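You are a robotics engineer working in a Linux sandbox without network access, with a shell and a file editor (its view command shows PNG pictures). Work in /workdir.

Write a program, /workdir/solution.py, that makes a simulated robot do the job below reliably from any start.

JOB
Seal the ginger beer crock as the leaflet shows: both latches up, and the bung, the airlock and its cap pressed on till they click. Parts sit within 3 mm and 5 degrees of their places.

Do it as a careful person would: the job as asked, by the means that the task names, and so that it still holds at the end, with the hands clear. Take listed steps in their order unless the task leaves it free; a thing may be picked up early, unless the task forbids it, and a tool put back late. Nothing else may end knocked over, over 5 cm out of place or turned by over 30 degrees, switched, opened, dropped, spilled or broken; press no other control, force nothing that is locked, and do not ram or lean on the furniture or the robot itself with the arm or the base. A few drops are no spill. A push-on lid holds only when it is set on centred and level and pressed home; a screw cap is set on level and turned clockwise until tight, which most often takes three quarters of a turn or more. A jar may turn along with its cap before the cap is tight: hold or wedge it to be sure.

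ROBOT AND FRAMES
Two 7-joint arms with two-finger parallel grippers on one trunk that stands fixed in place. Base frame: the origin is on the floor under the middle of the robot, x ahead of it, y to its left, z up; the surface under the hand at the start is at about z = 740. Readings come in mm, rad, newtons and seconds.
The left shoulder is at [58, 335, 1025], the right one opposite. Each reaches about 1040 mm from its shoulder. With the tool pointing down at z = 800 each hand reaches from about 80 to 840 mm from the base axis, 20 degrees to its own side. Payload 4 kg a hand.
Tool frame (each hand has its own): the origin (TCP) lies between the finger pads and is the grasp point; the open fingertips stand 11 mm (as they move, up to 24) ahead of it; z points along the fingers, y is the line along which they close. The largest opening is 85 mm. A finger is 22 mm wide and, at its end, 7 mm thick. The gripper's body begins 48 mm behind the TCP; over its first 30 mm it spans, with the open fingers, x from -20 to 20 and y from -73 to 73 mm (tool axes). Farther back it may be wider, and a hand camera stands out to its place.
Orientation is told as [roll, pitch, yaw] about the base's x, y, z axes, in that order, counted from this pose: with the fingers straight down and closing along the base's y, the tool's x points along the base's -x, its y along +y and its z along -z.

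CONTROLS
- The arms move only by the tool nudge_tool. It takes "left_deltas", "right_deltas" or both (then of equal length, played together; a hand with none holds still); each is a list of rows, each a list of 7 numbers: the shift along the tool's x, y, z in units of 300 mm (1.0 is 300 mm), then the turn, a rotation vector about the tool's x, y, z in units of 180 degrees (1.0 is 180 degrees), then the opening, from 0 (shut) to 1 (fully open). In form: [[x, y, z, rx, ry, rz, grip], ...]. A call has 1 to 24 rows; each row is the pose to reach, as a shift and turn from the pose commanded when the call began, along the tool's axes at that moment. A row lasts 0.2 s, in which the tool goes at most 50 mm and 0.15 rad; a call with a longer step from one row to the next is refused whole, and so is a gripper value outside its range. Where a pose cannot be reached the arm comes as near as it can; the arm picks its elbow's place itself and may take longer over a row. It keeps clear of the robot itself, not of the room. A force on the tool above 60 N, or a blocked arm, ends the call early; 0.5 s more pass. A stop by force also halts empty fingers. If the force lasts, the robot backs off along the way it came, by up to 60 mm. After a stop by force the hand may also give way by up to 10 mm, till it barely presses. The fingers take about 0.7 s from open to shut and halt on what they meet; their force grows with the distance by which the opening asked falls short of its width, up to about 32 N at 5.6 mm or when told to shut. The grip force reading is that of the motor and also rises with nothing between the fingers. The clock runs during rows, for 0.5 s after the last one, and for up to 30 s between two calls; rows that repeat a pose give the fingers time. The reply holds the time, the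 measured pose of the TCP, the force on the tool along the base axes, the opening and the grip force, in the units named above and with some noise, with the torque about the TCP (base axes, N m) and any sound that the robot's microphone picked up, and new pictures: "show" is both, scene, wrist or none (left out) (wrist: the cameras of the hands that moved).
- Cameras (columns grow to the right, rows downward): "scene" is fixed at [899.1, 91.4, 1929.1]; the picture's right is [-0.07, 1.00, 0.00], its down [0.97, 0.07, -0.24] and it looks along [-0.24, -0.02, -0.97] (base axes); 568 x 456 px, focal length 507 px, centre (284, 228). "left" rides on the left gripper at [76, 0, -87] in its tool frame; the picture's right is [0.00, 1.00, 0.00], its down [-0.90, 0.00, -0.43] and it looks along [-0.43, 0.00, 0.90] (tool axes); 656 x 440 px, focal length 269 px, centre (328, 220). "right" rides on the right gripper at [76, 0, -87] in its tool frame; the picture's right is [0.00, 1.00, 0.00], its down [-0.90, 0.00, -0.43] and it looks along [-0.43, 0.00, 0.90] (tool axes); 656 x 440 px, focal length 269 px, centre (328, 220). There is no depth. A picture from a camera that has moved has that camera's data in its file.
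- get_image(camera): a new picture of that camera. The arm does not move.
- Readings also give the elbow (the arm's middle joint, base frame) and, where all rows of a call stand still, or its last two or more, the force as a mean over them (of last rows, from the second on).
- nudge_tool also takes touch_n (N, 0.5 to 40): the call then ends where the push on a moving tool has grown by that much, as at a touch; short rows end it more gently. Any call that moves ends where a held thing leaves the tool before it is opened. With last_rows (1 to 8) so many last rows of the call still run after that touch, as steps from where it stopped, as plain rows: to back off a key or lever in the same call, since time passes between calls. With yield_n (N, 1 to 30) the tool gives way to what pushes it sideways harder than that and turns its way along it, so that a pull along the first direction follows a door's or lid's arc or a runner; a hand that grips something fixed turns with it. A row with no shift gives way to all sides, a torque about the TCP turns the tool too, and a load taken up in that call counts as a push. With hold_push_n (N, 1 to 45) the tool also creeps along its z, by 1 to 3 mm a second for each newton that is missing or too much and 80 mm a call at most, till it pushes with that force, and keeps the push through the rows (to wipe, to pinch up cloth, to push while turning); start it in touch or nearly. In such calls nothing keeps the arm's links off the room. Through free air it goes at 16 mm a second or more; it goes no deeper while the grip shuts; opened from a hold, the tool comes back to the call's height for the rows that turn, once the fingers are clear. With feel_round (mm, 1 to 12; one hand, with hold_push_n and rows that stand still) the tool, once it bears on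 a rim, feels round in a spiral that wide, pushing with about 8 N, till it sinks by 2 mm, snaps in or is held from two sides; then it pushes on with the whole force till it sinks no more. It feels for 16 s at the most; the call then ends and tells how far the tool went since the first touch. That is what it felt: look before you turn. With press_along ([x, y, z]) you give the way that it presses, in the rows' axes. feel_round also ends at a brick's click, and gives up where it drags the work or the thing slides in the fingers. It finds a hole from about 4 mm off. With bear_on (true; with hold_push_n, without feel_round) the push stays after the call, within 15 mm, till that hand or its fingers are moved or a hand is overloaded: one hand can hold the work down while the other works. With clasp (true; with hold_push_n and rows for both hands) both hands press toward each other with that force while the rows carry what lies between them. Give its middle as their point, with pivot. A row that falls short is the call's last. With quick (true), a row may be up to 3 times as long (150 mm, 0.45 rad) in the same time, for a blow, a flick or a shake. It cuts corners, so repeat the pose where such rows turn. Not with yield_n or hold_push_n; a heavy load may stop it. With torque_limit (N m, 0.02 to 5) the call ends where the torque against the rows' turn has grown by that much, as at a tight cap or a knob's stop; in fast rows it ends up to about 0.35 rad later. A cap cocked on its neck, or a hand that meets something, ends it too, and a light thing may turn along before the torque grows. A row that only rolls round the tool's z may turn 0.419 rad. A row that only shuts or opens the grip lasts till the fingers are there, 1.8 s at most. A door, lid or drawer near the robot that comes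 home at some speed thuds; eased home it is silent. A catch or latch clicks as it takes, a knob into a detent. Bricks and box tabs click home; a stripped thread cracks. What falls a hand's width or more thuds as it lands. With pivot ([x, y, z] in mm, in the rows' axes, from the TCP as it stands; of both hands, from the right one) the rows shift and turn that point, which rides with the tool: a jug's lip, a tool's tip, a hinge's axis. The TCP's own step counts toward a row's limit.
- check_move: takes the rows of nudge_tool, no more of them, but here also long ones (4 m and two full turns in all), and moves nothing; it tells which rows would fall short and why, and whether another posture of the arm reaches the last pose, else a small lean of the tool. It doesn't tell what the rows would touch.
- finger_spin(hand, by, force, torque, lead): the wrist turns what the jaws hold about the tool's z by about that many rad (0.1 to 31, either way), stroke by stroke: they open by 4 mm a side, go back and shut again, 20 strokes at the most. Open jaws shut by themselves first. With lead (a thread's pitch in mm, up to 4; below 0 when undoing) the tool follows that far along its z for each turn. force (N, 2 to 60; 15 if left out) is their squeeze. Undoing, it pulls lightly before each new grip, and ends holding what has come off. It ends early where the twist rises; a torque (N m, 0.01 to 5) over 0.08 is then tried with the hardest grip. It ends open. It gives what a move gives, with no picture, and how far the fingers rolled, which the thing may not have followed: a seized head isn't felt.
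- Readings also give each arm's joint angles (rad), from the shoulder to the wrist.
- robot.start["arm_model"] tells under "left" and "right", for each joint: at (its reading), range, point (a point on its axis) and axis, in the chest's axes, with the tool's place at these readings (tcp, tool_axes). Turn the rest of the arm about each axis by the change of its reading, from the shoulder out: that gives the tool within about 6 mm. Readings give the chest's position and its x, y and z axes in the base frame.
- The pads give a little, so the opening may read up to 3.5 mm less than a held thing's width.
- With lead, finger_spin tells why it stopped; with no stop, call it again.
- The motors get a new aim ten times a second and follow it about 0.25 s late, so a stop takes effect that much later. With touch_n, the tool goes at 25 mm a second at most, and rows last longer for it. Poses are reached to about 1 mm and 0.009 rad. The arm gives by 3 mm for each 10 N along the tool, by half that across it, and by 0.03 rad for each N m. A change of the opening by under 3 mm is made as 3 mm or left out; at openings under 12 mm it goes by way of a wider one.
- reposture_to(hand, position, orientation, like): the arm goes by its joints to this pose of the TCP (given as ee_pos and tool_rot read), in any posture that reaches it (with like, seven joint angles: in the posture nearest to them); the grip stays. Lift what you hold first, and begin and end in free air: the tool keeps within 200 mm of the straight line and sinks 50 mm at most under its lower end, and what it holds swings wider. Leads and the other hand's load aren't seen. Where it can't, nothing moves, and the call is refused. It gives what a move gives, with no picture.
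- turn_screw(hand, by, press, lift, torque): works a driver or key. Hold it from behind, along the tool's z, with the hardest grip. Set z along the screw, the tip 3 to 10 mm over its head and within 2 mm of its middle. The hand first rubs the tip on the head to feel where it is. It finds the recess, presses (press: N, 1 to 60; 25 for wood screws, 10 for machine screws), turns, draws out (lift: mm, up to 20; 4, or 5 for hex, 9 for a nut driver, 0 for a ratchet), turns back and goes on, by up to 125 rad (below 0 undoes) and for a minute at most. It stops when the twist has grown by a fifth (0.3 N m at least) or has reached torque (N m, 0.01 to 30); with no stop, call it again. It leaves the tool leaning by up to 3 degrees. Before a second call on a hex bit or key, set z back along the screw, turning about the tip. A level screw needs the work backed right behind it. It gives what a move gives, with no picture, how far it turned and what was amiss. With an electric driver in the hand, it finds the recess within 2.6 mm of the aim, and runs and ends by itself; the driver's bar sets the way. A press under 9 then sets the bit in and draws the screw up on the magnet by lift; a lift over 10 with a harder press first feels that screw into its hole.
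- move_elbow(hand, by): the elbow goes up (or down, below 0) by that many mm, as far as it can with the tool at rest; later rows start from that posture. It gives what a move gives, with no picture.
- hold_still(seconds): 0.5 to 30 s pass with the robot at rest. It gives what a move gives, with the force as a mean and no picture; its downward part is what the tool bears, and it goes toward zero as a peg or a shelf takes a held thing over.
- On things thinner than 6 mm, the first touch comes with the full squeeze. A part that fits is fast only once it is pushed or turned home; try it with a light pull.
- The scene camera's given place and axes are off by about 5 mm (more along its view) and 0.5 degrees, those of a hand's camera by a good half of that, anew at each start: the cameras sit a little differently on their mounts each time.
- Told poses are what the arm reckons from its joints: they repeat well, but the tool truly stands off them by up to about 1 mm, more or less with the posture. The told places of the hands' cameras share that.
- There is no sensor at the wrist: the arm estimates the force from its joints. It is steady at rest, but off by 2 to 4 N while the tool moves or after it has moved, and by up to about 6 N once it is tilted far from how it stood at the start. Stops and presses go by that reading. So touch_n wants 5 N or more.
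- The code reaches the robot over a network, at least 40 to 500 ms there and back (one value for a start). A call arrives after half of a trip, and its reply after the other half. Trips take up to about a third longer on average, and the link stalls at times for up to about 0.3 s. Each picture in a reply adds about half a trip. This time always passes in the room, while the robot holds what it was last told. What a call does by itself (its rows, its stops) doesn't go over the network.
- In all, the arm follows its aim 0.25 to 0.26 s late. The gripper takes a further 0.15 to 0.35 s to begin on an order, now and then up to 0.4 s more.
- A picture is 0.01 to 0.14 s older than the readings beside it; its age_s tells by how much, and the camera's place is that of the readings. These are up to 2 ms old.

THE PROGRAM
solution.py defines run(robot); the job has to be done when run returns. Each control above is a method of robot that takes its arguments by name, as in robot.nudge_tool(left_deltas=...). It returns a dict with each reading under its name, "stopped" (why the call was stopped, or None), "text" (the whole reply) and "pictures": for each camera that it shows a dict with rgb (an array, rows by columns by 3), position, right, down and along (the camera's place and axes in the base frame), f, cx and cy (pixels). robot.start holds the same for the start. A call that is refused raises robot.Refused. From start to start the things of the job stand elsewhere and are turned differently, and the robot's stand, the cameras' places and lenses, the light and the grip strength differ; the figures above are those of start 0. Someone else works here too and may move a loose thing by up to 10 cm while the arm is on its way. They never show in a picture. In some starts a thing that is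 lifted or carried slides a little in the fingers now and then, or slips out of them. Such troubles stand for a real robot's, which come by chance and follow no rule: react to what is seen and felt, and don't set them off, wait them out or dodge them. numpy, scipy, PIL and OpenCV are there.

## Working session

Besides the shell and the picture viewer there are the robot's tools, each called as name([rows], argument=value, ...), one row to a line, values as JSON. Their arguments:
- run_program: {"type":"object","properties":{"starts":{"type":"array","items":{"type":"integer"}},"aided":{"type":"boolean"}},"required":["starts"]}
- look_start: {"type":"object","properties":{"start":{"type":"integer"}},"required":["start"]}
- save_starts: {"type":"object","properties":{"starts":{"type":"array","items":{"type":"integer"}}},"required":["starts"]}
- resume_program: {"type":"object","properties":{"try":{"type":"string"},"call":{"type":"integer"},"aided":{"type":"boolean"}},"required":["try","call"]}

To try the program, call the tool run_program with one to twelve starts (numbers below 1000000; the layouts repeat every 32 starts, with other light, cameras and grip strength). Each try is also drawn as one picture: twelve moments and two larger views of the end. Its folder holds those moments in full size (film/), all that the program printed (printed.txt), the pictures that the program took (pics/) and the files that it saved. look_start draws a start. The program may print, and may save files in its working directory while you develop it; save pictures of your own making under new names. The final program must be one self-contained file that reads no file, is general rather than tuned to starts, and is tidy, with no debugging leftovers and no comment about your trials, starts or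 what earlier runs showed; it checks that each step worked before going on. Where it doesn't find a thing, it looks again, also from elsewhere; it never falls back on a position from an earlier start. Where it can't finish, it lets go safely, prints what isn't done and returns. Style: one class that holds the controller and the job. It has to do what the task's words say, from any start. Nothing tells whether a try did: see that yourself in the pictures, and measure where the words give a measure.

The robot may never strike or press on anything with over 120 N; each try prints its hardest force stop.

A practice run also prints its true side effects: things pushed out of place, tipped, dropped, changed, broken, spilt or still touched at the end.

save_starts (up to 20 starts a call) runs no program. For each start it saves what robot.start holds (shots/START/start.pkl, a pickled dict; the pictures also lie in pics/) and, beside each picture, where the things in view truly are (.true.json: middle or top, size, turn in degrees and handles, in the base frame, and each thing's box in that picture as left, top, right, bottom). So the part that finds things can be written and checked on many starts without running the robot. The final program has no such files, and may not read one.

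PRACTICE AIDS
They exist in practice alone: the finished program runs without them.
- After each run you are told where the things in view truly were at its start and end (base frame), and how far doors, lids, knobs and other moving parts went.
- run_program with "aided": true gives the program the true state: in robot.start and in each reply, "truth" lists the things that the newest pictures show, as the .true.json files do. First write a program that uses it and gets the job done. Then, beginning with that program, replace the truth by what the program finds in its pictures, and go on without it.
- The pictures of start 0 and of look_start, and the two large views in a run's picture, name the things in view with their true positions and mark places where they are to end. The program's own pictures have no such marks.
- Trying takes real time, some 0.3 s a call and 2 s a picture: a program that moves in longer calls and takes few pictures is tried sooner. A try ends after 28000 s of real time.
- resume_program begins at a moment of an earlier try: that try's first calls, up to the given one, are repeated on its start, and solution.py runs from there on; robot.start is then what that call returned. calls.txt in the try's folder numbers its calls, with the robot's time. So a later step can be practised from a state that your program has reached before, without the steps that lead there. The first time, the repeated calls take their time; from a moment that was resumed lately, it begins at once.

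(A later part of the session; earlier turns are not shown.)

```bash
cd /workdir; ls; wc -l src/*; cat mk.sh lg.sh; cat dev/wrap.py
```

```text
__pycache__
dev
l.png
lg.sh
m.png
m2.png
mk.sh
pics
runs
shots
solution.py
src
src_bak1
start0
t1.py
t10.py
t11.py
t12.py
t13.py
t14.py
t15.py
t16.py
t17.py
t18.py
t19.py
t2.py
t20.py
t21.py
t22.py
t3.py
t4.py
t5.py
t6.py
t7.py
t8.py
t9.py
  175 src/a_head.py
  252 src/b_kin.py
   99 src/c_ctl.py
  212 src/d_vis.py
  199 src/d_vis2.py
  207 src/e_track.py
  395 src/f_job.py
 1539 total
cd /workdir; if [ "$1" = final ]; then cat src/*.py > solution.py; else cat src/*.py dev/wrap.py > solution.py; fi; python3 -m py_compile solution.py
# usage: lg.sh run_dir
grep -v -e take_in -e "recover None" /workdir/runs/$1/log.txt | sed -e "s/stopped in row [0-9]* ([a-z]* hand): //; s/the force on the tool changed.*/TOUCH/; s/{'touch_n': \([0-9]*\)}/t\1/; s/'hold_push_n': /push/; s/ tilt 0.0\/0//; s/nudge //" | cut -c1-150


# ---------------------------------------------------------------- development wrapper
import pickle as _pickle, time as _time, traceback as _tb
_NAMES={'stoneware crock':'crock','sealing ring':'ring','crock lid':'lid','rubber bung':'bung','airlock':'airlock','airlock float':'float','airlock cap':'cap','wooden parts block':'block'}
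class _Proxy:
    def __init__(s,robot):
        s._r=robot; s.start=robot.start; s.Refused=robot.Refused; s.T={}; s.n=0; s.log=open('log.txt','w'); s._note(robot.start); s.t=0; s.last=None
    def _note(s,rep):
        t=rep.get('truth')
        if t:
            for x in (t['things'] if isinstance(t,dict) else t): s.T[_NAMES.get(x['name'],x['name'])]=x
    def say(s,*a): print(f'[{s.n} t{s.t:.0f}]',*a,file=s.log,flush=True)
    def __getattr__(s,k):
        f=getattr(s._r,k)
        def g(**kw):
            rep=f(**kw); s.n+=1; s._note(rep); s.t=rep.get('t',s.t); s.last=rep
            if k!='get_image':
                h='left' if ('left_deltas' in kw or kw.get('hand')=='left') else 'right'
                o={a:b for a,b in kw.items() if a in('touch_n','hold_push_n','feel_round')}
                hd=[l for l in rep['text'].splitlines() if 'heard' in l]
                F=np.round(rep[h+'_force']).astype(int).tolist()
                if o or hd or rep['stopped'] or np.abs(F).max()>9: s.say('  ',k[:5],h[0],o or '',np.round(rep[h+'_ee_pos'],1).tolist(),'F',F,'w',rep[h+'_gripper_width'],hd or '',(rep['stopped'] or '')[:90])
            return rep
        return g
def _f(a,d=1): return ' '.join(f'{x:.{d}f}' for x in np.ravel(a))
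class _Dev(CrockSealer):
    def __init__(s,robot):
        super().__init__(robot); s.shots=[]; s.say=robot.say
    def snap(s): return _pickle.loads(_pickle.dumps({k:v for k,v in vars(s).items() if k in('opening','aim','held','mount','raised','things','seated','fallen','latches','surveyed','parked','free_y','heard')}))
    def prepare(s,camera,picture,masked=True):
        v=super().prepare(camera,picture,masked); v.id=len(s.shots)
        if not masked: return v
        s.shots.append(dict(tag='',n=s.robot.n,cam=camera,pic=picture,rep={k:x for k,x in s.state.items() if k not in('pictures','arm_model','truth')},T=dict(s.robot.T),snap=s.snap())); return v
    def err(s,name,pose):
        t=s.robot.T.get(name)
        if not t or name not in STACKS: return ''
        e=(pose@[0,0,STACKS[name][-1][3]/2,1])[:3]-t['centre']
        return f"err {_f(e)} tilt {np.degrees(np.arccos(np.clip(pose[2,2],-1,1))):.1f}/{t['tilt']}"
    def agree(s,*a,**k):
        r=super().agree(*a,**k); s.sc=getattr(s,'sc',[])[-3:]+[r.score]; return r
    def take_in(s,name,views):
        r=super().take_in(name,views); s.say('take_in',name,f'{r:.2f}',_f(s.things[name][:3,3],0) if name in s.things else None,s.err(name,s.things[name]) if name in s.things else ''); return r
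    def locate(s,names,view,*a,**k):
        r=0
        try: r=super().locate(names,view,*a,**k); return r
        finally: s.say(f'#{view.id} locate',' '.join(names),f'{r:.2f}',_f(s.pose(names[0])[:3,3]),s.err(names[0],s.pose(names[0])) or s.err('lid',s.things['lid']))
    def check_hold(s,hand,view):
        old=s.held[hand].pose
        try: return super().check_hold(hand,view)
        finally:
            h=s.held[hand]; t=s.robot.T.get(h.name); s.shots[view.id]['tag']='hold'
            tr=_f((inv(s.tool(hand))@np.append(t['centre'],1))[:3]) if t else ''
            s.say(f'#{view.id} hold',h.name,_f(getattr(s,'dbg',0),2),'d',_f((h.pose-old)[:3,3]),'w',s.width(hand),s.err(h.name,s.tool(hand)@h.pose),'true',tr)
    def calibrate(s,hand):
        try: return super().calibrate(hand)
        finally: s.say('calibrate',hand,_f(step_of(s.mount.get(hand,np.eye(4)))[0]),_f(np.degrees(step_of(s.mount.get(hand,np.eye(4)))[1]),2),'dz',_f(s.raised[hand][2]),s.err('crock',s.things['crock']))
    def confirm(s,name,hand,*a):
        try: return super().confirm(name,hand,*a)
        finally: s.say(f'#{len(s.shots)-1} confirm',name,_f(s.sc[-1:] if name in SMALL else s.dbg,2),s.err(name,s.things[name]) if name in s.things else '')
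    def latch_angle(s,name,view):
        r=super().latch_angle(name,view); s.say(f'#{view.id} latch',name,f'{np.degrees(r):.0f} {s.sc[-1]:.2f}',[(k,v['now']) for k,v in s.robot.T.items() if 'latch' in k]); return r
    def pick(s,name,plan):
        s.say('pick',name,plan.hand,f'cost {plan.cost:.1f} lean {np.degrees(np.arccos(-plan.grip[2,2])):.0f} open {plan.opening}'); return super().pick(name,plan)
    def recover(s,*a):
        s.say('recover',''.join(_tb.format_exc().splitlines()[-1:])); return super().recover(*a)
    def do(s,step):
        s.say('=====',step,f'cpu {_time.process_time():.0f}'); return super().do(step)
def run(robot):
    s=_Dev(_Proxy(robot))
    try: s.run()
    except Exception: s.say(_tb.format_exc()); print("CRASH",_tb.format_exc().splitlines()[-1])
    finally:
        s.say('END cpu',_time.process_time())
        for x in s.shots: x['pic']=dict(x['pic'],rgb=cv2.imencode('.png',np.asarray(x['pic']['rgb']))[1])
        _pickle.dump(s.shots,open('shots.pkl','wb')); _pickle.dump({k:v for k,v in robot.start.items() if k not in('pictures','truth')},open('start.pkl','wb'))
```

```bash
cd /workdir; cat src/a_head.py src/c_ctl.py
```

```text
"""Seal the ginger beer crock: ring, lid, both latches, bung, airlock, float, cap.

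Lengths are in mm and angles in rad. A pose is a 4x4 matrix in the base frame. The pose of a
round part has its origin in the middle of the part's foot and its z along the part's axis.
"""
import itertools
import warnings
from types import SimpleNamespace as Record

import cv2
import numpy as np
from numpy.linalg import inv, norm
from scipy.optimize import least_squares
from scipy.sparse.csgraph import dijkstra
from scipy.spatial.transform import Rotation

HANDS = ("left", "right")
TABLE = 740.0
UP = np.array([0.0, 0.0, 1.0])
DOWN = np.diag([-1.0, 1.0, -1.0, 1.0])
CAMERA = np.array([76.0, 0.0, -87.0])
CAMERA_PITCH = 0.445
FULL_OPEN = 85.0

# The straight edges of a fully open finger that its hand's camera sees, in the tool frame.
FINGER_EDGES = np.array([[(11, 48.95, -24), (11, 48.95, 4)], [(11, 43.8, -24), (11, 43.8, 4)],
                         [(11, 45, -26.6), (11, 48, -26.6)], [(7, 42.5, 10.8), (-6, 42.5, 10.8)],
                         [(-11, 42.5, 1), (-11, 42.5, -21)]])

# Each round thing is a stack of tubes: (radius, bore, from height, to height).
STACKS = {
    "crock": [(86.0, 71.2, 0.0, 104.0), (86.0, 81.0, 104.0, 117.7)],
    "ring": [(79.5, 72.0, 0.0, 8.0)],
    "lid": [(79.5, 0.0, 0.0, 10.0), (21.0, 0.0, 10.0, 34.0)],
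    "bung": [(11.5, 0.0, 0.0, 14.0), (16.0, 0.0, 14.0, 28.0)],
    "airlock": [(5.0, 0.0, 0.0, 22.0), (17.5, 0.0, 22.0, 72.0)],
    "float": [(11.5, 0.0, 0.0, 37.0)],
    "cap": [(21.0, 0.0, 0.0, 15.0)],
}

# The circles that show on each: (radius, height, facing). One that faces up (1) or down (-1)
# shows only against what lies behind it; one with 0 is a change of colour.
CIRCLES = {
    "crock": [(86.0, 117.4, 1), (71.2, 74.0, 0)],
    "ring": [(79.5, 8.0, 1), (79.5, 0.0, -1), (72.0, 8.0, -1), (72.0, 0.0, 1)],
    "lid": [(79.5, 9.3, 0), (21.0, 33.3, 1), (21.0, 10.0, 0)],
    "bung": [(15.8, 27.6, 1), (5.8, 28.0, 0), (16.0, 13.0, -1), (9.6, 0.0, -1)],
    "airlock": [(17.5, 71.7, 1), (17.5, 22.2, -1), (4.0, 0.0, -1), (17.6, 47.0, 0)],
    "float": [(11.1, 36.9, 1), (11.4, 0.0, -1)],
    "cap": [(21.0, 14.5, 1), (21.0, 0.0, -1)],
}
# Fainter ones, which show from close by.
FINE_CIRCLES = {
    "bung": [(15.6, 28.2, -1)],
    "airlock": [(17.4, 72.2, -1), (15.05, 72.0, 0)],
    "float": [(11.0, 36.9, -1)],
    "cap": [(21.0, 14.5, -1)],
}

# Colours against the table's, as (log red/green, log blue/green, log brightness): mean and spread.
COLOURS = {
    "crock": ((0.26, -0.21, -0.6), (0.11, 0.11, 0.4)),
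    "ring": ((0.66, -0.33, -0.42), (0.17, 0.13, 0.35)),
    "lid": ((0.01, -0.09, 0.48), (0.07, 0.07, 0.22)),
    "block": ((0.2, -0.33, -0.15), (0.08, 0.09, 0.3)),
    "bung": ((-0.04, 0.05, -0.55), (0.08, 0.08, 0.25)),
    "airlock": ((-0.07, 0.05, 0.27), (0.06, 0.05, 0.16)),
    "float": ((0.0, -0.02, 0.45), (0.07, 0.06, 0.25)),
    "cap": ((1.08, -0.1, -0.62), (0.22, 0.12, 0.4)),
    "table": ((0.0, 0.0, 0.0), (0.04, 0.04, 0.4)),
    "leaflet": ((0.0, -0.02, 0.5), (0.08, 0.08, 0.27)),
}

# How each part is fitted. seat: the height of its foot over the crock's when it is in place; depth:
# how far it is lowered after it first meets what takes it; width, middle: the width and height at
# which it is held; floor: the height on it that the fingertips stay above; squeeze: the opening
# asked; rim: for a part that is dropped in, the height that the fingertips can't pass.
PARTS = {
    "ring": Record(seat=104, depth=12, width=8, middle=4, floor=1, squeeze=0, rim=118),
    "lid": Record(seat=112, depth=6, width=42, middle=26, floor=14, squeeze=0, rim=None),
    "bung": Record(seat=132, depth=14, width=32, middle=23, floor=16, squeeze=0, rim=None),
    "airlock": Record(seat=138, depth=22, width=35, middle=47, floor=25, squeeze=0, rim=None),
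    "float": Record(seat=166, depth=22, width=23, middle=33, floor=24, squeeze=20, rim=210),
    "cap": Record(seat=198, depth=12, width=42, middle=9, floor=3, squeeze=0, rim=None),
}
SMALL = ("bung", "airlock", "float", "cap")
STEPS = ("ring", "lid", "first latch", "second latch", "bung", "airlock", "float", "cap")
SNAPPING = ("bung", "airlock", "cap")
RING_WALL = 75.7
HOVER = 60.0
SURE = 0.42
ATTEMPTS = 3
BLOCK = np.array([200.0, 60.0, 29.0])
REST = np.array([170.0, 18.0, 12.0])
BOXES = {"block": [BLOCK], "rest": [REST, REST[[1, 0, 2]]]}
BOARD = Record(width=422.0, length=303.0, lean=0.52)
LATCHES = ("first latch", "second latch")
LATCH = Record(radius=90.5, height=85.0, tab=48.0, open=np.radians(100))


def turn(axis, angle):
    """Poses turned about x, y or z (axis 0, 1 or 2)."""
    angle = np.asarray(angle, float)
    pose = np.zeros(angle.shape + (4, 4)) + np.eye(4)
    i, j = (axis + 1) % 3, (axis + 2) % 3
    pose[..., i, i] = pose[..., j, j] = np.cos(angle)
    pose[..., j, i] = np.sin(angle)
    pose[..., i, j] = -np.sin(angle)
    return pose


def shift(x=0.0, y=0.0, z=0.0):
    """Poses shifted along x, y and z."""
    step = np.stack(np.broadcast_arrays(x, y, z), -1)
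    pose = np.zeros(step.shape[:-1] + (4, 4)) + np.eye(4)
    pose[..., :3, 3] = step
    return pose


def pose_of(position, rotation_vector=(0.0, 0.0, 0.0)):
    pose = shift(*position)
    pose[:3, :3] = Rotation.from_rotvec(rotation_vector).as_matrix()
    return pose


def step_of(pose):
    """The shift and the rotation vector of a pose."""
    return pose[:3, 3], Rotation.from_matrix(pose[:3, :3]).as_rotvec()


def apply(pose, points):
    return points @ pose[..., :3, :3].swapaxes(-1, -2) + pose[..., None, :3, 3]


def unit(vectors):
    return vectors / np.maximum(norm(vectors, axis=-1, keepdims=True), 1e-9)


def round_angles(count):
    return np.arange(count) * 2 * np.pi / count


def hinge(values):
    return np.maximum(values, 0.0)


def fingertip(opening):
    """How far the fingertips stand ahead of the TCP."""
    return np.sqrt(57.15 ** 2 - (opening / 2 - 6) ** 2) - 33.15


class CrockSealer:
    """Plans and runs the arms, finds the things in the pictures and does the job."""

    def __init__(self, robot):
        self.robot = robot
        self.state = robot.start
        self.mount = {}
        self.raised = {camera: np.zeros(3) for camera in HANDS + ("scene",)}
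        self.arms = {hand: self.read_arm(hand) for hand in HANDS}
        self.opening = {hand: min(self.width(hand), FULL_OPEN) for hand in HANDS}
        self.aim = {hand: self.tool(hand) for hand in HANDS}
        self.held = dict.fromkeys(HANDS)
        self.things = {}
        self.seated = []
        self.fallen = set()
        self.latches = {}
        self.surveyed = False
        self.heard = ""
        self.parked = {}
        self.random = np.random.default_rng(0)
        balls = np.vstack([self.body(hand, self.joints(hand)) for hand in HANDS])
        self.free_y = [min((balls[:, 1] - balls[:, 3]).min(), -425.0),
                       max((balls[:, 1] + balls[:, 3]).max(), 425.0)]

    # ------------------------------------------------------------------ moving

    @staticmethod
    def other(hand):
        return HANDS[hand == "left"]

    def joints(self, hand):
        return np.array(self.state[hand + "_joint angles"], float)

    def width(self, hand):
        return self.state[hand + "_gripper_width"]

    def tool(self, hand):
        rotation = Rotation.from_euler("xyz", self.state[hand + "_tool_rot"])
        return pose_of(self.state[hand + "_ee_pos"] + self.raised[hand], rotation.as_rotvec()) @ DOWN

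    def note(self, reply):
        """Take in a reply; gives why the call was stopped, if it was."""
        self.state = reply
        self.heard += " ".join(line for line in reply["text"].splitlines() if "heard" in line)
        return reply["stopped"]

    def glide(self, hand, *tools, pace=40.0, **options):
        """Move the tool along straight lines, by at most pace mm a row."""
        path = [self.aim[hand]]
        for tool in tools:
            origin = path[-1]
            offset, rotation = step_of(inv(origin) @ tool)
            rows = int(max(norm(offset) / pace, norm(rotation) / 0.14)) + 1
            path += [origin @ pose_of(offset * i / rows, rotation * i / rows) for i in range(1, rows + 1)]
        for first in range(1, len(path), 24):
            stopped = self.play(hand, path[first:first + 24], **options)
            if stopped:
                return stopped
        return None

    def play(self, hand, tools, **options):
        """One call of the arm, with a row for each tool pose; gives why it was stopped, if it was."""
        steps = [step_of(inv(self.aim[hand]) @ tool) for tool in tools]
        rows = [[*(offset / 300).tolist(), *(rotation / np.pi).tolist(), self.opening[hand] / FULL_OPEN]
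                for offset, rotation in steps]
        stopped = self.note(self.robot.nudge_tool(**{hand + "_deltas": rows}, **options))
        self.aim[hand] = self.tool(hand) if stopped or "hold_push_n" in options else tools[-1]
        return stopped

    def stay(self, hand, rows, **options):
        return self.play(hand, [self.aim[hand]] * rows, **options)

    def set_opening(self, hand, opening):
        self.opening[hand] = float(min(opening, FULL_OPEN))
        self.stay(hand, 2)

    def swing(self, hand, goal, tool=None):
        """One straight move of the joints, in halves where it is long or the tool's way is curved."""
        start = self.joints(hand)
        tools = self.frames(self.arms[hand], np.linspace(start, goal, 9))[:, 7]
        way, change = tools[:, :3, 3], np.abs(goal - start).max()
        direct = (norm(way - np.linspace(way[0], way[-1], 9), axis=1).max() < 110
                  and way[:, 2].min() > way[[0, -1], 2].min() - 25 and change < 1.6)
        if direct:
            tool = tools[-1] if tool is None else tool
            with warnings.catch_warnings():
                warnings.simplefilter("ignore")
                angles = Rotation.from_matrix((tool @ DOWN)[:3, :3]).as_euler("xyz")
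            try:
                stopped = self.note(self.robot.reposture_to(
                    hand=hand, position=(tool[:3, 3] - self.raised[hand]).tolist(), orientation=angles.tolist(),
                    like=goal.tolist()))
                self.aim[hand] = self.tool(hand) if stopped else tool
            except self.robot.Refused as refusal:
                stopped = str(refusal) if change < 0.25 else None
                direct = False
            if stopped:
                raise InterruptedError(stopped)
        if not direct:
            self.swing(hand, (start + goal) / 2)
            self.swing(hand, goal, tool)

    def travel(self, plan):
        """Bring a hand to the first pose of a plan."""
        hand = plan.hand
        self.park(self.other(hand))
        *corners, goal = self.route(hand, self.polish(hand, plan.angles, plan.tools[0]))
        for corner in corners:
            self.swing(hand, corner)
        self.swing(hand, goal, plan.tools[0])

    def park(self, hand):
        if hand in self.parked and np.abs(self.joints(hand) - self.parked[hand]).max() > 0.1:
            for corner in self.route(hand, self.parked[hand]):
                self.swing(hand, corner)

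    def lookout(self, hand, heading, lean):
        """A plan that holds the hand high up in front of its shoulder, leaning toward a heading."""
        arm = self.arms[hand]
        wrists = shift(np.array([340, 370, 400]), arm.side * 280, 1420)
        tools = wrists @ turn(2, heading) @ turn(1, -lean) @ shift(z=-arm.lengths[2]) @ turn(2, np.pi) @ DOWN
        return self.choose(hand, tools[:, None], np.array([0, 2, 4]))
```

```bash
cd /workdir; cat src/f_job.py
```

```text
    # ------------------------------------------------------------------ handling parts

    @staticmethod
    def expect(stopped):
        if stopped:
            raise InterruptedError(stopped)

    def gripping(self, hand, name):
        part = PARTS[name]
        return max(part.squeeze + 1.2, 0.6 * part.width) < self.width(hand)

    @staticmethod
    def grips(name, leans, lying):
        """Tool poses in a part's frame that hold it across its axis and lean from it by these angles."""
        part, sine, cosine = PARTS[name], np.abs(np.sin(leans)), np.cos(leans)
        if name == "ring":
            walls = shift(0, np.array([1, -1, 1, -1]) * RING_WALL, part.floor + np.array([0, 0, 2, 2]))
            return (walls[:, None] @ turn(1, leans) @ DOWN @ shift(z=-fingertip(part.width))).reshape(-1, 4, 4)
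        height = np.maximum(part.middle, part.floor + 11 * sine + 7 * cosine)
        depth = np.minimum(12, (height - part.floor - 11 * sine) / np.maximum(cosine, 0.01))
        if lying:
            depth = np.minimum(depth, (part.width / 2 - 3.5 - 11 * np.abs(cosine)) / np.maximum(sine, 0.01))
        return shift(z=height) @ turn(1, leans) @ DOWN @ shift(z=depth - fingertip(part.width))

    @staticmethod
    def approaches(grasps):
        """For tool poses at a grasp: the poses high above it, just behind it, at it and lifted."""
        hover = grasps @ shift(z=-HOVER)
        return np.stack([shift(z=80) @ hover, hover, grasps, shift(z=110) @ grasps], -3)

    def releases(self, name, grips):
        """For grips on an upright part: the tool poses at which it is let go in its place."""
        part, crock = PARTS[name], shift(*self.things["crock"][:3, 3])
        if not part.rim:
            return crock @ shift(z=part.seat) @ grips
        tips = (grips @ shift(z=fingertip(part.width)))[..., :3, 3]
        lowest = tips[..., 2] - 11 * np.abs(grips[..., 2, 0])
        if name == "ring":
            # Its far side is dipped into the mouth first.
            wall = turn(2, np.arctan2(tips[..., 1], tips[..., 0])) @ shift(RING_WALL)
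            grips = wall @ turn(1, -0.06) @ inv(wall) @ grips
        return crock @ shift(z=np.maximum(part.rim + 2 - lowest, part.seat)) @ grips

    def placings(self, name, grips):
        """For each grip and way round: the poses to look at a part's place, over it, in it and drawn back."""
        last, depth = self.releases(name, turn(2, round_angles(24)) @ grips[..., None, :, :]), PARTS[name].depth
        peek = shift(z=depth + 45) @ last @ shift(y=110 * (name == "lid"))
        return np.stack([peek, shift(z=depth + 6) @ last, last, last @ shift(z=-HOVER)], -3)

    def plan_pick(self, hand, name):
        """The best way for a hand to take a part so that it can then put it in its place."""
        pose, opening = self.things[name], PARTS[name].width + 22
        lying = abs(pose[2, 2]) < 0.7
        leans = np.radians([0, 10, 20, 32] if not lying else [32, 45, 58, 72, 82, 90])
        leans = np.union1d(leans, -leans)
        grips = self.grips(name, leans, lying)
        spun = turn(2, round_angles(2 if lying else 24)) @ grips[:, None]
        tools = self.approaches(pose @ spun)
        taking, first = self.rate(hand, tools, opening, skip=(name,))
        placing, second = self.rate(hand, self.placings(name, grips), opening, skip=(name,))
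        awkward = 4 * (np.abs(leans) - 0.9) ** 2 if lying else 8 * np.abs(leans)
        awkward = awkward + 3 * (lying & (leans < 0))
        awkward = np.resize(awkward, len(grips)) + 0.5 * (name == "ring") * (grips[:, 2, 3] - grips[:, 2, 3].min())
        costs = (taking + awkward[:, None] + self.effort(self.joints(hand), first)
                 + (placing[:, None] + self.effort(first[:, :, None], second[:, None])).min(-1))
        best = np.unravel_index(costs.argmin(), costs.shape)
        if np.isfinite(costs[best]):
            return Record(hand=hand, cost=costs[best], tools=tools[best], angles=first[best],
                          grip=spun[best], opening=opening)
        return None

    def plan_fetch(self, hand, name):
        """The best way for a hand to take a part by any grip, only to lay it down elsewhere."""
        pose, length = self.things[name], STACKS[name][-1][3]
        lying = abs(pose[2, 2]) < 0.7
        leans = np.radians(np.arange(30, 151, 15) if lying else np.arange(0, 61, 15))
        across = turn(2, round_angles(2 if lying else 24))[:, None] @ self.grips(name, np.append(leans, -leans), lying)
        options = [(across, PARTS[name].width + 22, 0)]
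        if lying and name == "airlock":
            ends = turn(2, round_angles(36))[:, None] @ turn(0, np.array([1, -1]) * np.pi / 2) @ DOWN
            options.append((shift(z=length / 2) @ ends @ shift(z=8 - fingertip(length)), FULL_OPEN, 3))
        plans = []
        for grips, opening, cost in options:
            plan = self.choose(hand, self.approaches(pose @ grips), cost + 5 * (1 + (pose @ grips)[..., 2, 2]),
                               opening, skip=(name,))
            if plan:
                plans.append(Record(**vars(plan), grip=grips[plan.index], opening=opening))
        return self.cheapest(plans)

    def pick(self, name, plan):
        """Take a part and lift it."""
        hand = plan.hand
        self.set_opening(hand, plan.opening)
        self.travel(plan)
        for step in (1, 2):
            axis = self.things[name][:3, 2]
            self.locate([name], self.look(hand))
            if axis @ self.things[name][:3, 2] < 0:
                raise InterruptedError(f"the {name} lies the other way round")
            tools = self.approaches(self.things[name] @ plan.grip)
            if step == 1:
                self.expect(self.glide(hand, tools[1]))
        self.expect(self.glide(hand, tools[2] @ shift(z=-35)) or self.glide(hand, tools[2], pace=5, touch_n=12))
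        self.set_opening(hand, PARTS[name].squeeze)
        if not self.gripping(hand, name):
            self.set_opening(hand, plan.opening)
            raise InterruptedError(f"the fingers missed the {name}")
        pose = inv(self.tool(hand)) @ self.things.pop(name)
        self.held[hand] = Record(name=name, pose=shift(y=(inv(plan.grip) - pose)[1, 3]) @ pose,
                                 down=-self.tool(hand)[2, :3])
        self.check_hold(hand, self.look(hand))
        self.expect(self.glide(hand, shift(z=25) @ self.aim[hand], pace=8) or self.glide(hand, tools[3], pace=25))
        self.check_hold(hand, self.look(hand))

    def over_crock(self, hand, rise):
        """The tool pose, nearest to the present one, that is so far over where the part is let go."""
        held = self.held[hand]
        part = self.aim[hand] @ held.pose
        righting = Rotation.align_vectors([UP], [part[:3, 2]])[0].as_rotvec()
        grip = pose_of(np.zeros(3), righting) @ shift(*-part[:3, 3]) @ self.aim[hand]
        return shift(z=rise) @ self.releases(held.name, grip)

    def push(self, hand, force, rows=6, **options):
        """Press straight down with a force."""
        down = (self.tool(hand)[:3, :3].T @ -UP).tolist()
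        return self.stay(hand, rows, hold_push_n=force, press_along=down, **options)

    def press(self, hand):
        """Press harder and harder until the part snaps in, then ease off; gives whether it did."""
        for force in (15, 22, 29, 36):
            if "snap" not in self.heard:
                self.expect(self.push(hand, force, rows=8))
        self.push(hand, 2, rows=10)
        return "snap" in self.heard

    def let_go(self, hand):
        """Open the fingers and draw the hand back."""
        held, self.held[hand] = self.held[hand], None
        self.things[held.name] = self.tool(hand) @ held.pose
        self.set_opening(hand, self.width(hand) + 12)
        self.expect(self.glide(hand, self.aim[hand] @ shift(z=-HOVER), pace=15))

    def set_down(self, hand):
        """Lay the held part on a free spot of the table that is easy to reach."""
        held = self.held[hand]
        spots = self.table_grid(60.0, TABLE)[3:-5, 5:-5].reshape(-1, 3)
        room = np.min(self.distances(spots + 20 * UP, self.solids()), 0) - STACKS[held.name][-1][0]
        costs = norm(spots[:, :2] - [500, self.arms[hand].side * 280], axis=1) / 60 + hinge(150 - room) / 10
        best = np.argsort(np.where(room > 50, costs, np.inf))[:6]
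        ways = self.ways_to_rest(held.name)[0]
        poses = shift(*spots[best].T)[:, None, None] @ ways[:, None] @ turn(2, round_angles(24))
        tools = poses @ inv(held.pose)
        toward = unit(self.arms[hand].shoulder[:2] - spots[best, :2])
        costs = (costs[best, None, None] + 5 * (1 + tools[..., 2, 2])
                 - 2 * (poses[..., :2, 2] * toward[:, None, None]).sum(-1))
        plan = self.choose(hand, np.stack([shift(z=130) @ tools, tools, tools @ shift(z=-HOVER)], -3), costs,
                           min(self.width(hand) + 12, FULL_OPEN))
        if not plan:
            raise InterruptedError(f"no room to lay the {held.name} down")
        self.travel(plan)
        self.check_hold(hand, self.look(hand))
        self.expect(self.glide(hand, shift(z=25) @ plan.tools[1], pace=25))
        self.glide(hand, shift(z=-5) @ plan.tools[1], pace=3, touch_n=6)
        self.push(hand, 2)
        self.let_go(hand)
        self.things[held.name] = poses[plan.index]
        self.locate([held.name], self.look(hand))

    def place(self, hand):
        """Put the held part in its place on the crock."""
        name = self.held[hand].name
        part = PARTS[name]
        plan = self.choose(hand, self.placings(name, inv(self.held[hand].pose)), opening=part.width + 12)
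        if not plan:
            self.set_down(hand)
            raise InterruptedError(f"the {name} can't be put in as it was held")
        self.travel(plan)
        for _ in range(3):
            for step in range(2):
                view = self.look(hand)
                self.check_hold(hand, view)
                if step == 0 or name != "lid":
                    self.locate_crock(view)
                if step == 0:
                    self.expect(self.glide(hand, self.over_crock(hand, part.depth + 30)))
                self.expect(self.glide(hand, self.over_crock(hand, part.depth + 6), pace=15))
            if self.insert(hand):
                self.fallen.add(name)
                self.let_go(hand)
                return
            self.expect(self.glide(hand, shift(z=25) @ self.aim[hand], pace=10) or self.glide(hand, plan.tools[0]))
        self.fallen.add(name)
        self.set_down(hand)
        raise InterruptedError(f"the {name} doesn't go in")

    def insert(self, hand):
        """Lower the held part into its place and press it if it snaps; gives whether it went in."""
        name = self.held[hand].name
        part, release = PARTS[name], self.over_crock(hand, 0)

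        def entered():
            if not self.gripping(hand, name):
                raise InterruptedError(f"the {name} has slipped out")
            return (self.tool(hand) - self.over_crock(hand, 0))[2, 3] < part.depth - 2.5

        self.heard = ""
        self.glide(hand, shift(z=0 if part.rim else -6) @ release, pace=3, touch_n=7)
        if not entered() and not part.rim:
            self.push(hand, 8, feel_round=5)
        if entered() and name in SNAPPING and not self.press(hand):
            self.check_hold(hand, self.look(hand))
        return "snap" in self.heard or entered()

    def press_home(self, name):
        """Press with the fingertips on a part that stands loose in its place."""
        opening = 2 * STACKS[name][-1][0] - 9 if name == "airlock" else 0
        top = self.things[name] @ [0, 0, STACKS[name][-1][3], 1]
        tools, costs = self.vantages(top[:3])
        tools = tools @ shift(z=-fingertip(opening))
        ways = np.stack([shift(z=90) @ tools, shift(z=10) @ tools, shift(z=-8) @ tools], 1)
        plan = self.prepare_hand(lambda hand, _: self.choose(hand, ways, 10 * costs, opening, skip=SMALL), name)
        if not plan:
            raise InterruptedError(f"the {name} is out of reach")
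        hand = plan.hand
        self.set_opening(hand, opening)
        self.travel(plan)
        self.locate_crock(self.look(hand))
        aside = shift(*(self.things["crock"][:2, 3] - top[:2]))
        self.expect(self.glide(hand, aside @ plan.tools[1], pace=20))
        self.heard = ""
        self.glide(hand, aside @ shift(z=-6) @ plan.tools[2], pace=3, touch_n=7)
        self.press(hand)
        sunk = (self.tool(hand) @ [0, 0, fingertip(opening), 1])[2] - STACKS[name][-1][3] - self.seat(name)[2, 3]
        self.expect(self.glide(hand, plan.tools[0], pace=20))
        if "snap" not in self.heard and sunk > 2.5:
            raise InterruptedError(f"the {name} doesn't snap in")
        return hand

    def confirm(self, name, hand):
        """See that a part sits in its place."""
        self.set_opening(hand, FULL_OPEN)
        view = self.look(hand)
        if name in SMALL:
            found = self.agree(name, shift(z=np.array([0, 0, 12, 24])) @ self.seat(name), [view], 3)
            right = "snap" in self.heard or found.index == 0 and found.score > SURE * 0.7
        else:
            found = self.agree(name, self.leanings(self.seat(name)), [view], 4)
            pose = self.fit({name: found.pose}, view, found.pose, (2, 2, 1, 0.02, 0.02, 0)) @ found.pose
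            right = found.score > SURE and norm(pose[:2, 2]) < 0.03 and abs((pose - self.seat(name))[2, 3]) < 3.5
            self.dbg = [found.score, np.degrees(norm(pose[:2, 2])), *(pose - self.seat(name))[:3, 3]]
        if not right:
            raise InterruptedError(f"the {name} doesn't sit right")
        self.things[name] = self.seat(name)
        self.seated.append(name)

    def prepare_hand(self, planner, name):
        """The better hand's plan, made anew if that hand's camera has first to be calibrated."""
        plan = self.cheapest(planner(hand, name) for hand in HANDS)
        if plan and plan.hand not in self.mount:
            self.calibrate(plan.hand)
            return planner(plan.hand, name)
        return plan

    def fetch(self, name):
        """Take a part so that it can be put in its place, laying it down anew if need be; gives the hand."""
        for _ in range(3):
            plan = self.prepare_hand(self.plan_pick, name)
            if plan:
                self.pick(name, plan)
                return plan.hand
            plan = self.prepare_hand(self.plan_fetch, name)
            if not plan:
                break
            self.pick(name, plan)
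            self.set_down(plan.hand)
        raise InterruptedError(f"the {name} is out of reach")

    def in_place(self, name):
        """Whether a part that isn't held seems to have dropped into its place."""
        offset = inv(self.seat(name)) @ self.things[name]
        return norm(offset[:2, 3]) < 5 and offset[2, 3] < 9 and offset[2, 2] > np.cos(0.05)

    def fit_part(self, name):
        hand = next((hand for hand, held in self.held.items() if held), None)
        self.heard = ""
        if not hand and name not in self.things:
            raise InterruptedError(f"the {name} hasn't been seen yet")
        if hand or not self.in_place(name):
            hand = hand or self.fetch(name)
            self.place(hand)
        if name in SNAPPING and "snap" not in self.heard:
            hand = self.press_home(name)
        self.confirm(name, hand or self.look_at(self.seat(name)[:3, 3])[0].camera)

    # ------------------------------------------------------------------ latches

    def latch_path(self, name, first, last, side, roll):
        """Tool poses that carry a latch's tab up till it is shut.

        The tool leans outward by the first angle, in the end by the last, and along the hinge by side.
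        """
        angles = np.linspace(self.latches[name], np.radians(3), 17)
        leans = np.linspace(first, last, 17, axis=-1)
        tabs = self.latch_pose(name, angles) @ shift(z=LATCH.tab) @ turn(1, leans - angles)
        return tabs @ (turn(0, side) @ turn(2, roll))[..., None, :, :] @ DOWN @ shift(z=8 - fingertip(26))

    def plan_latch(self, hand, name):
        ways = np.radians([(first, first + change, side, roll) for first in range(-36, 37, 12) for change in (-12, 0, 12)
                           for side in (-16, -8, 0, 8, 16) for roll in (0, 180)])
        path = self.latch_path(name, *ways.T)
        tools = np.concatenate([self.approaches(path[:, 0])[:, :3], path[:, 4::4], path[:, -1:] @ shift(z=-HOVER)], 1)
        costs = ways ** 2 @ [4, 4, 100, 0] + 2 * (hand not in self.mount)
        plan = self.choose(hand, tools, costs, 48, skip=(name,))
        if plan:
            plan.way = ways[plan.index]
        return plan

    def latch_angle(self, name, view):
        angles = np.radians(np.arange(0, 106, 5))
        found = self.agree(name, self.latch_pose(name, angles), [view], 2)
        return angles[found.index]

    def close_latch(self, name):
        plan = self.prepare_hand(self.plan_latch, name)
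        if not plan:
            raise InterruptedError(f"the {name} is out of reach")
        hand = plan.hand
        self.set_opening(hand, 48)
        self.travel(plan)
        for step in (1, 2):
            view = self.look(hand)
            self.locate(["lid", "crock", name], view)
            path = self.latch_path(name, *plan.way)
            self.expect(self.glide(hand, path[0] @ shift(z=-HOVER if step == 1 else -25)))
        self.expect(self.glide(hand, path[0], pace=5, touch_n=12))
        self.set_opening(hand, 23.5)
        self.heard = ""
        self.glide(hand, *path[1:])
        self.set_opening(hand, 44)
        self.expect(self.glide(hand, self.aim[hand] @ shift(z=-HOVER), pace=15))
        before, self.latches[name] = self.latches[name], self.latch_angle(name, self.look(hand))
        if "click" not in self.heard and max(before, self.latches[name]) > 0.3:
            raise InterruptedError(f"the {name} hasn't clicked")
        self.latches[name] = 0.0

    # ------------------------------------------------------------------ the job

    def recover(self, step):
        """Get clear of the work, see what is still in the hands and look at everything again."""
        for hand, held in self.held.items():
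            if held and not self.gripping(hand, held.name):
                self.fallen.add(held.name)
                self.held[hand] = None
            if self.tool(hand)[2, 3] < TABLE + 270:
                self.glide(hand, shift(z=60) @ self.aim[hand], pace=20)
        self.survey(step)

    def do(self, step):
        """Do a step, and after any trouble look again and retry it; gives whether it was done."""
        for attempt in range(ATTEMPTS):
            try:
                if attempt or not self.things:
                    self.recover(step)
                if step in LATCHES:
                    self.close_latch(step)
                else:
                    self.fit_part(step)
                return True
            except (InterruptedError, self.robot.Refused) as trouble:
                print(f"{step}: {trouble}")
        return False

    def stand_clear(self):
        """Lay down whatever is held and take both hands away."""
        for hand in sorted(HANDS, key=lambda hand: not self.held[hand]):
            for _ in range(3):
                try:
                    if self.held[hand] and self.gripping(hand, self.held[hand].name):
                        self.set_down(hand)
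                    self.held[hand] = None
                    self.park(hand)
                    break
                except (InterruptedError, self.robot.Refused):
                    self.glide(hand, shift(z=40) @ self.aim[hand], pace=20)

    def run(self):
        left = list(STEPS)
        while left and self.do(left[0]):
            left.pop(0)
        self.stand_clear()
        print("Not done: " + ", ".join(left) + "." if left else "The crock is sealed.")


def run(robot):
    CrockSealer(robot).run()
```

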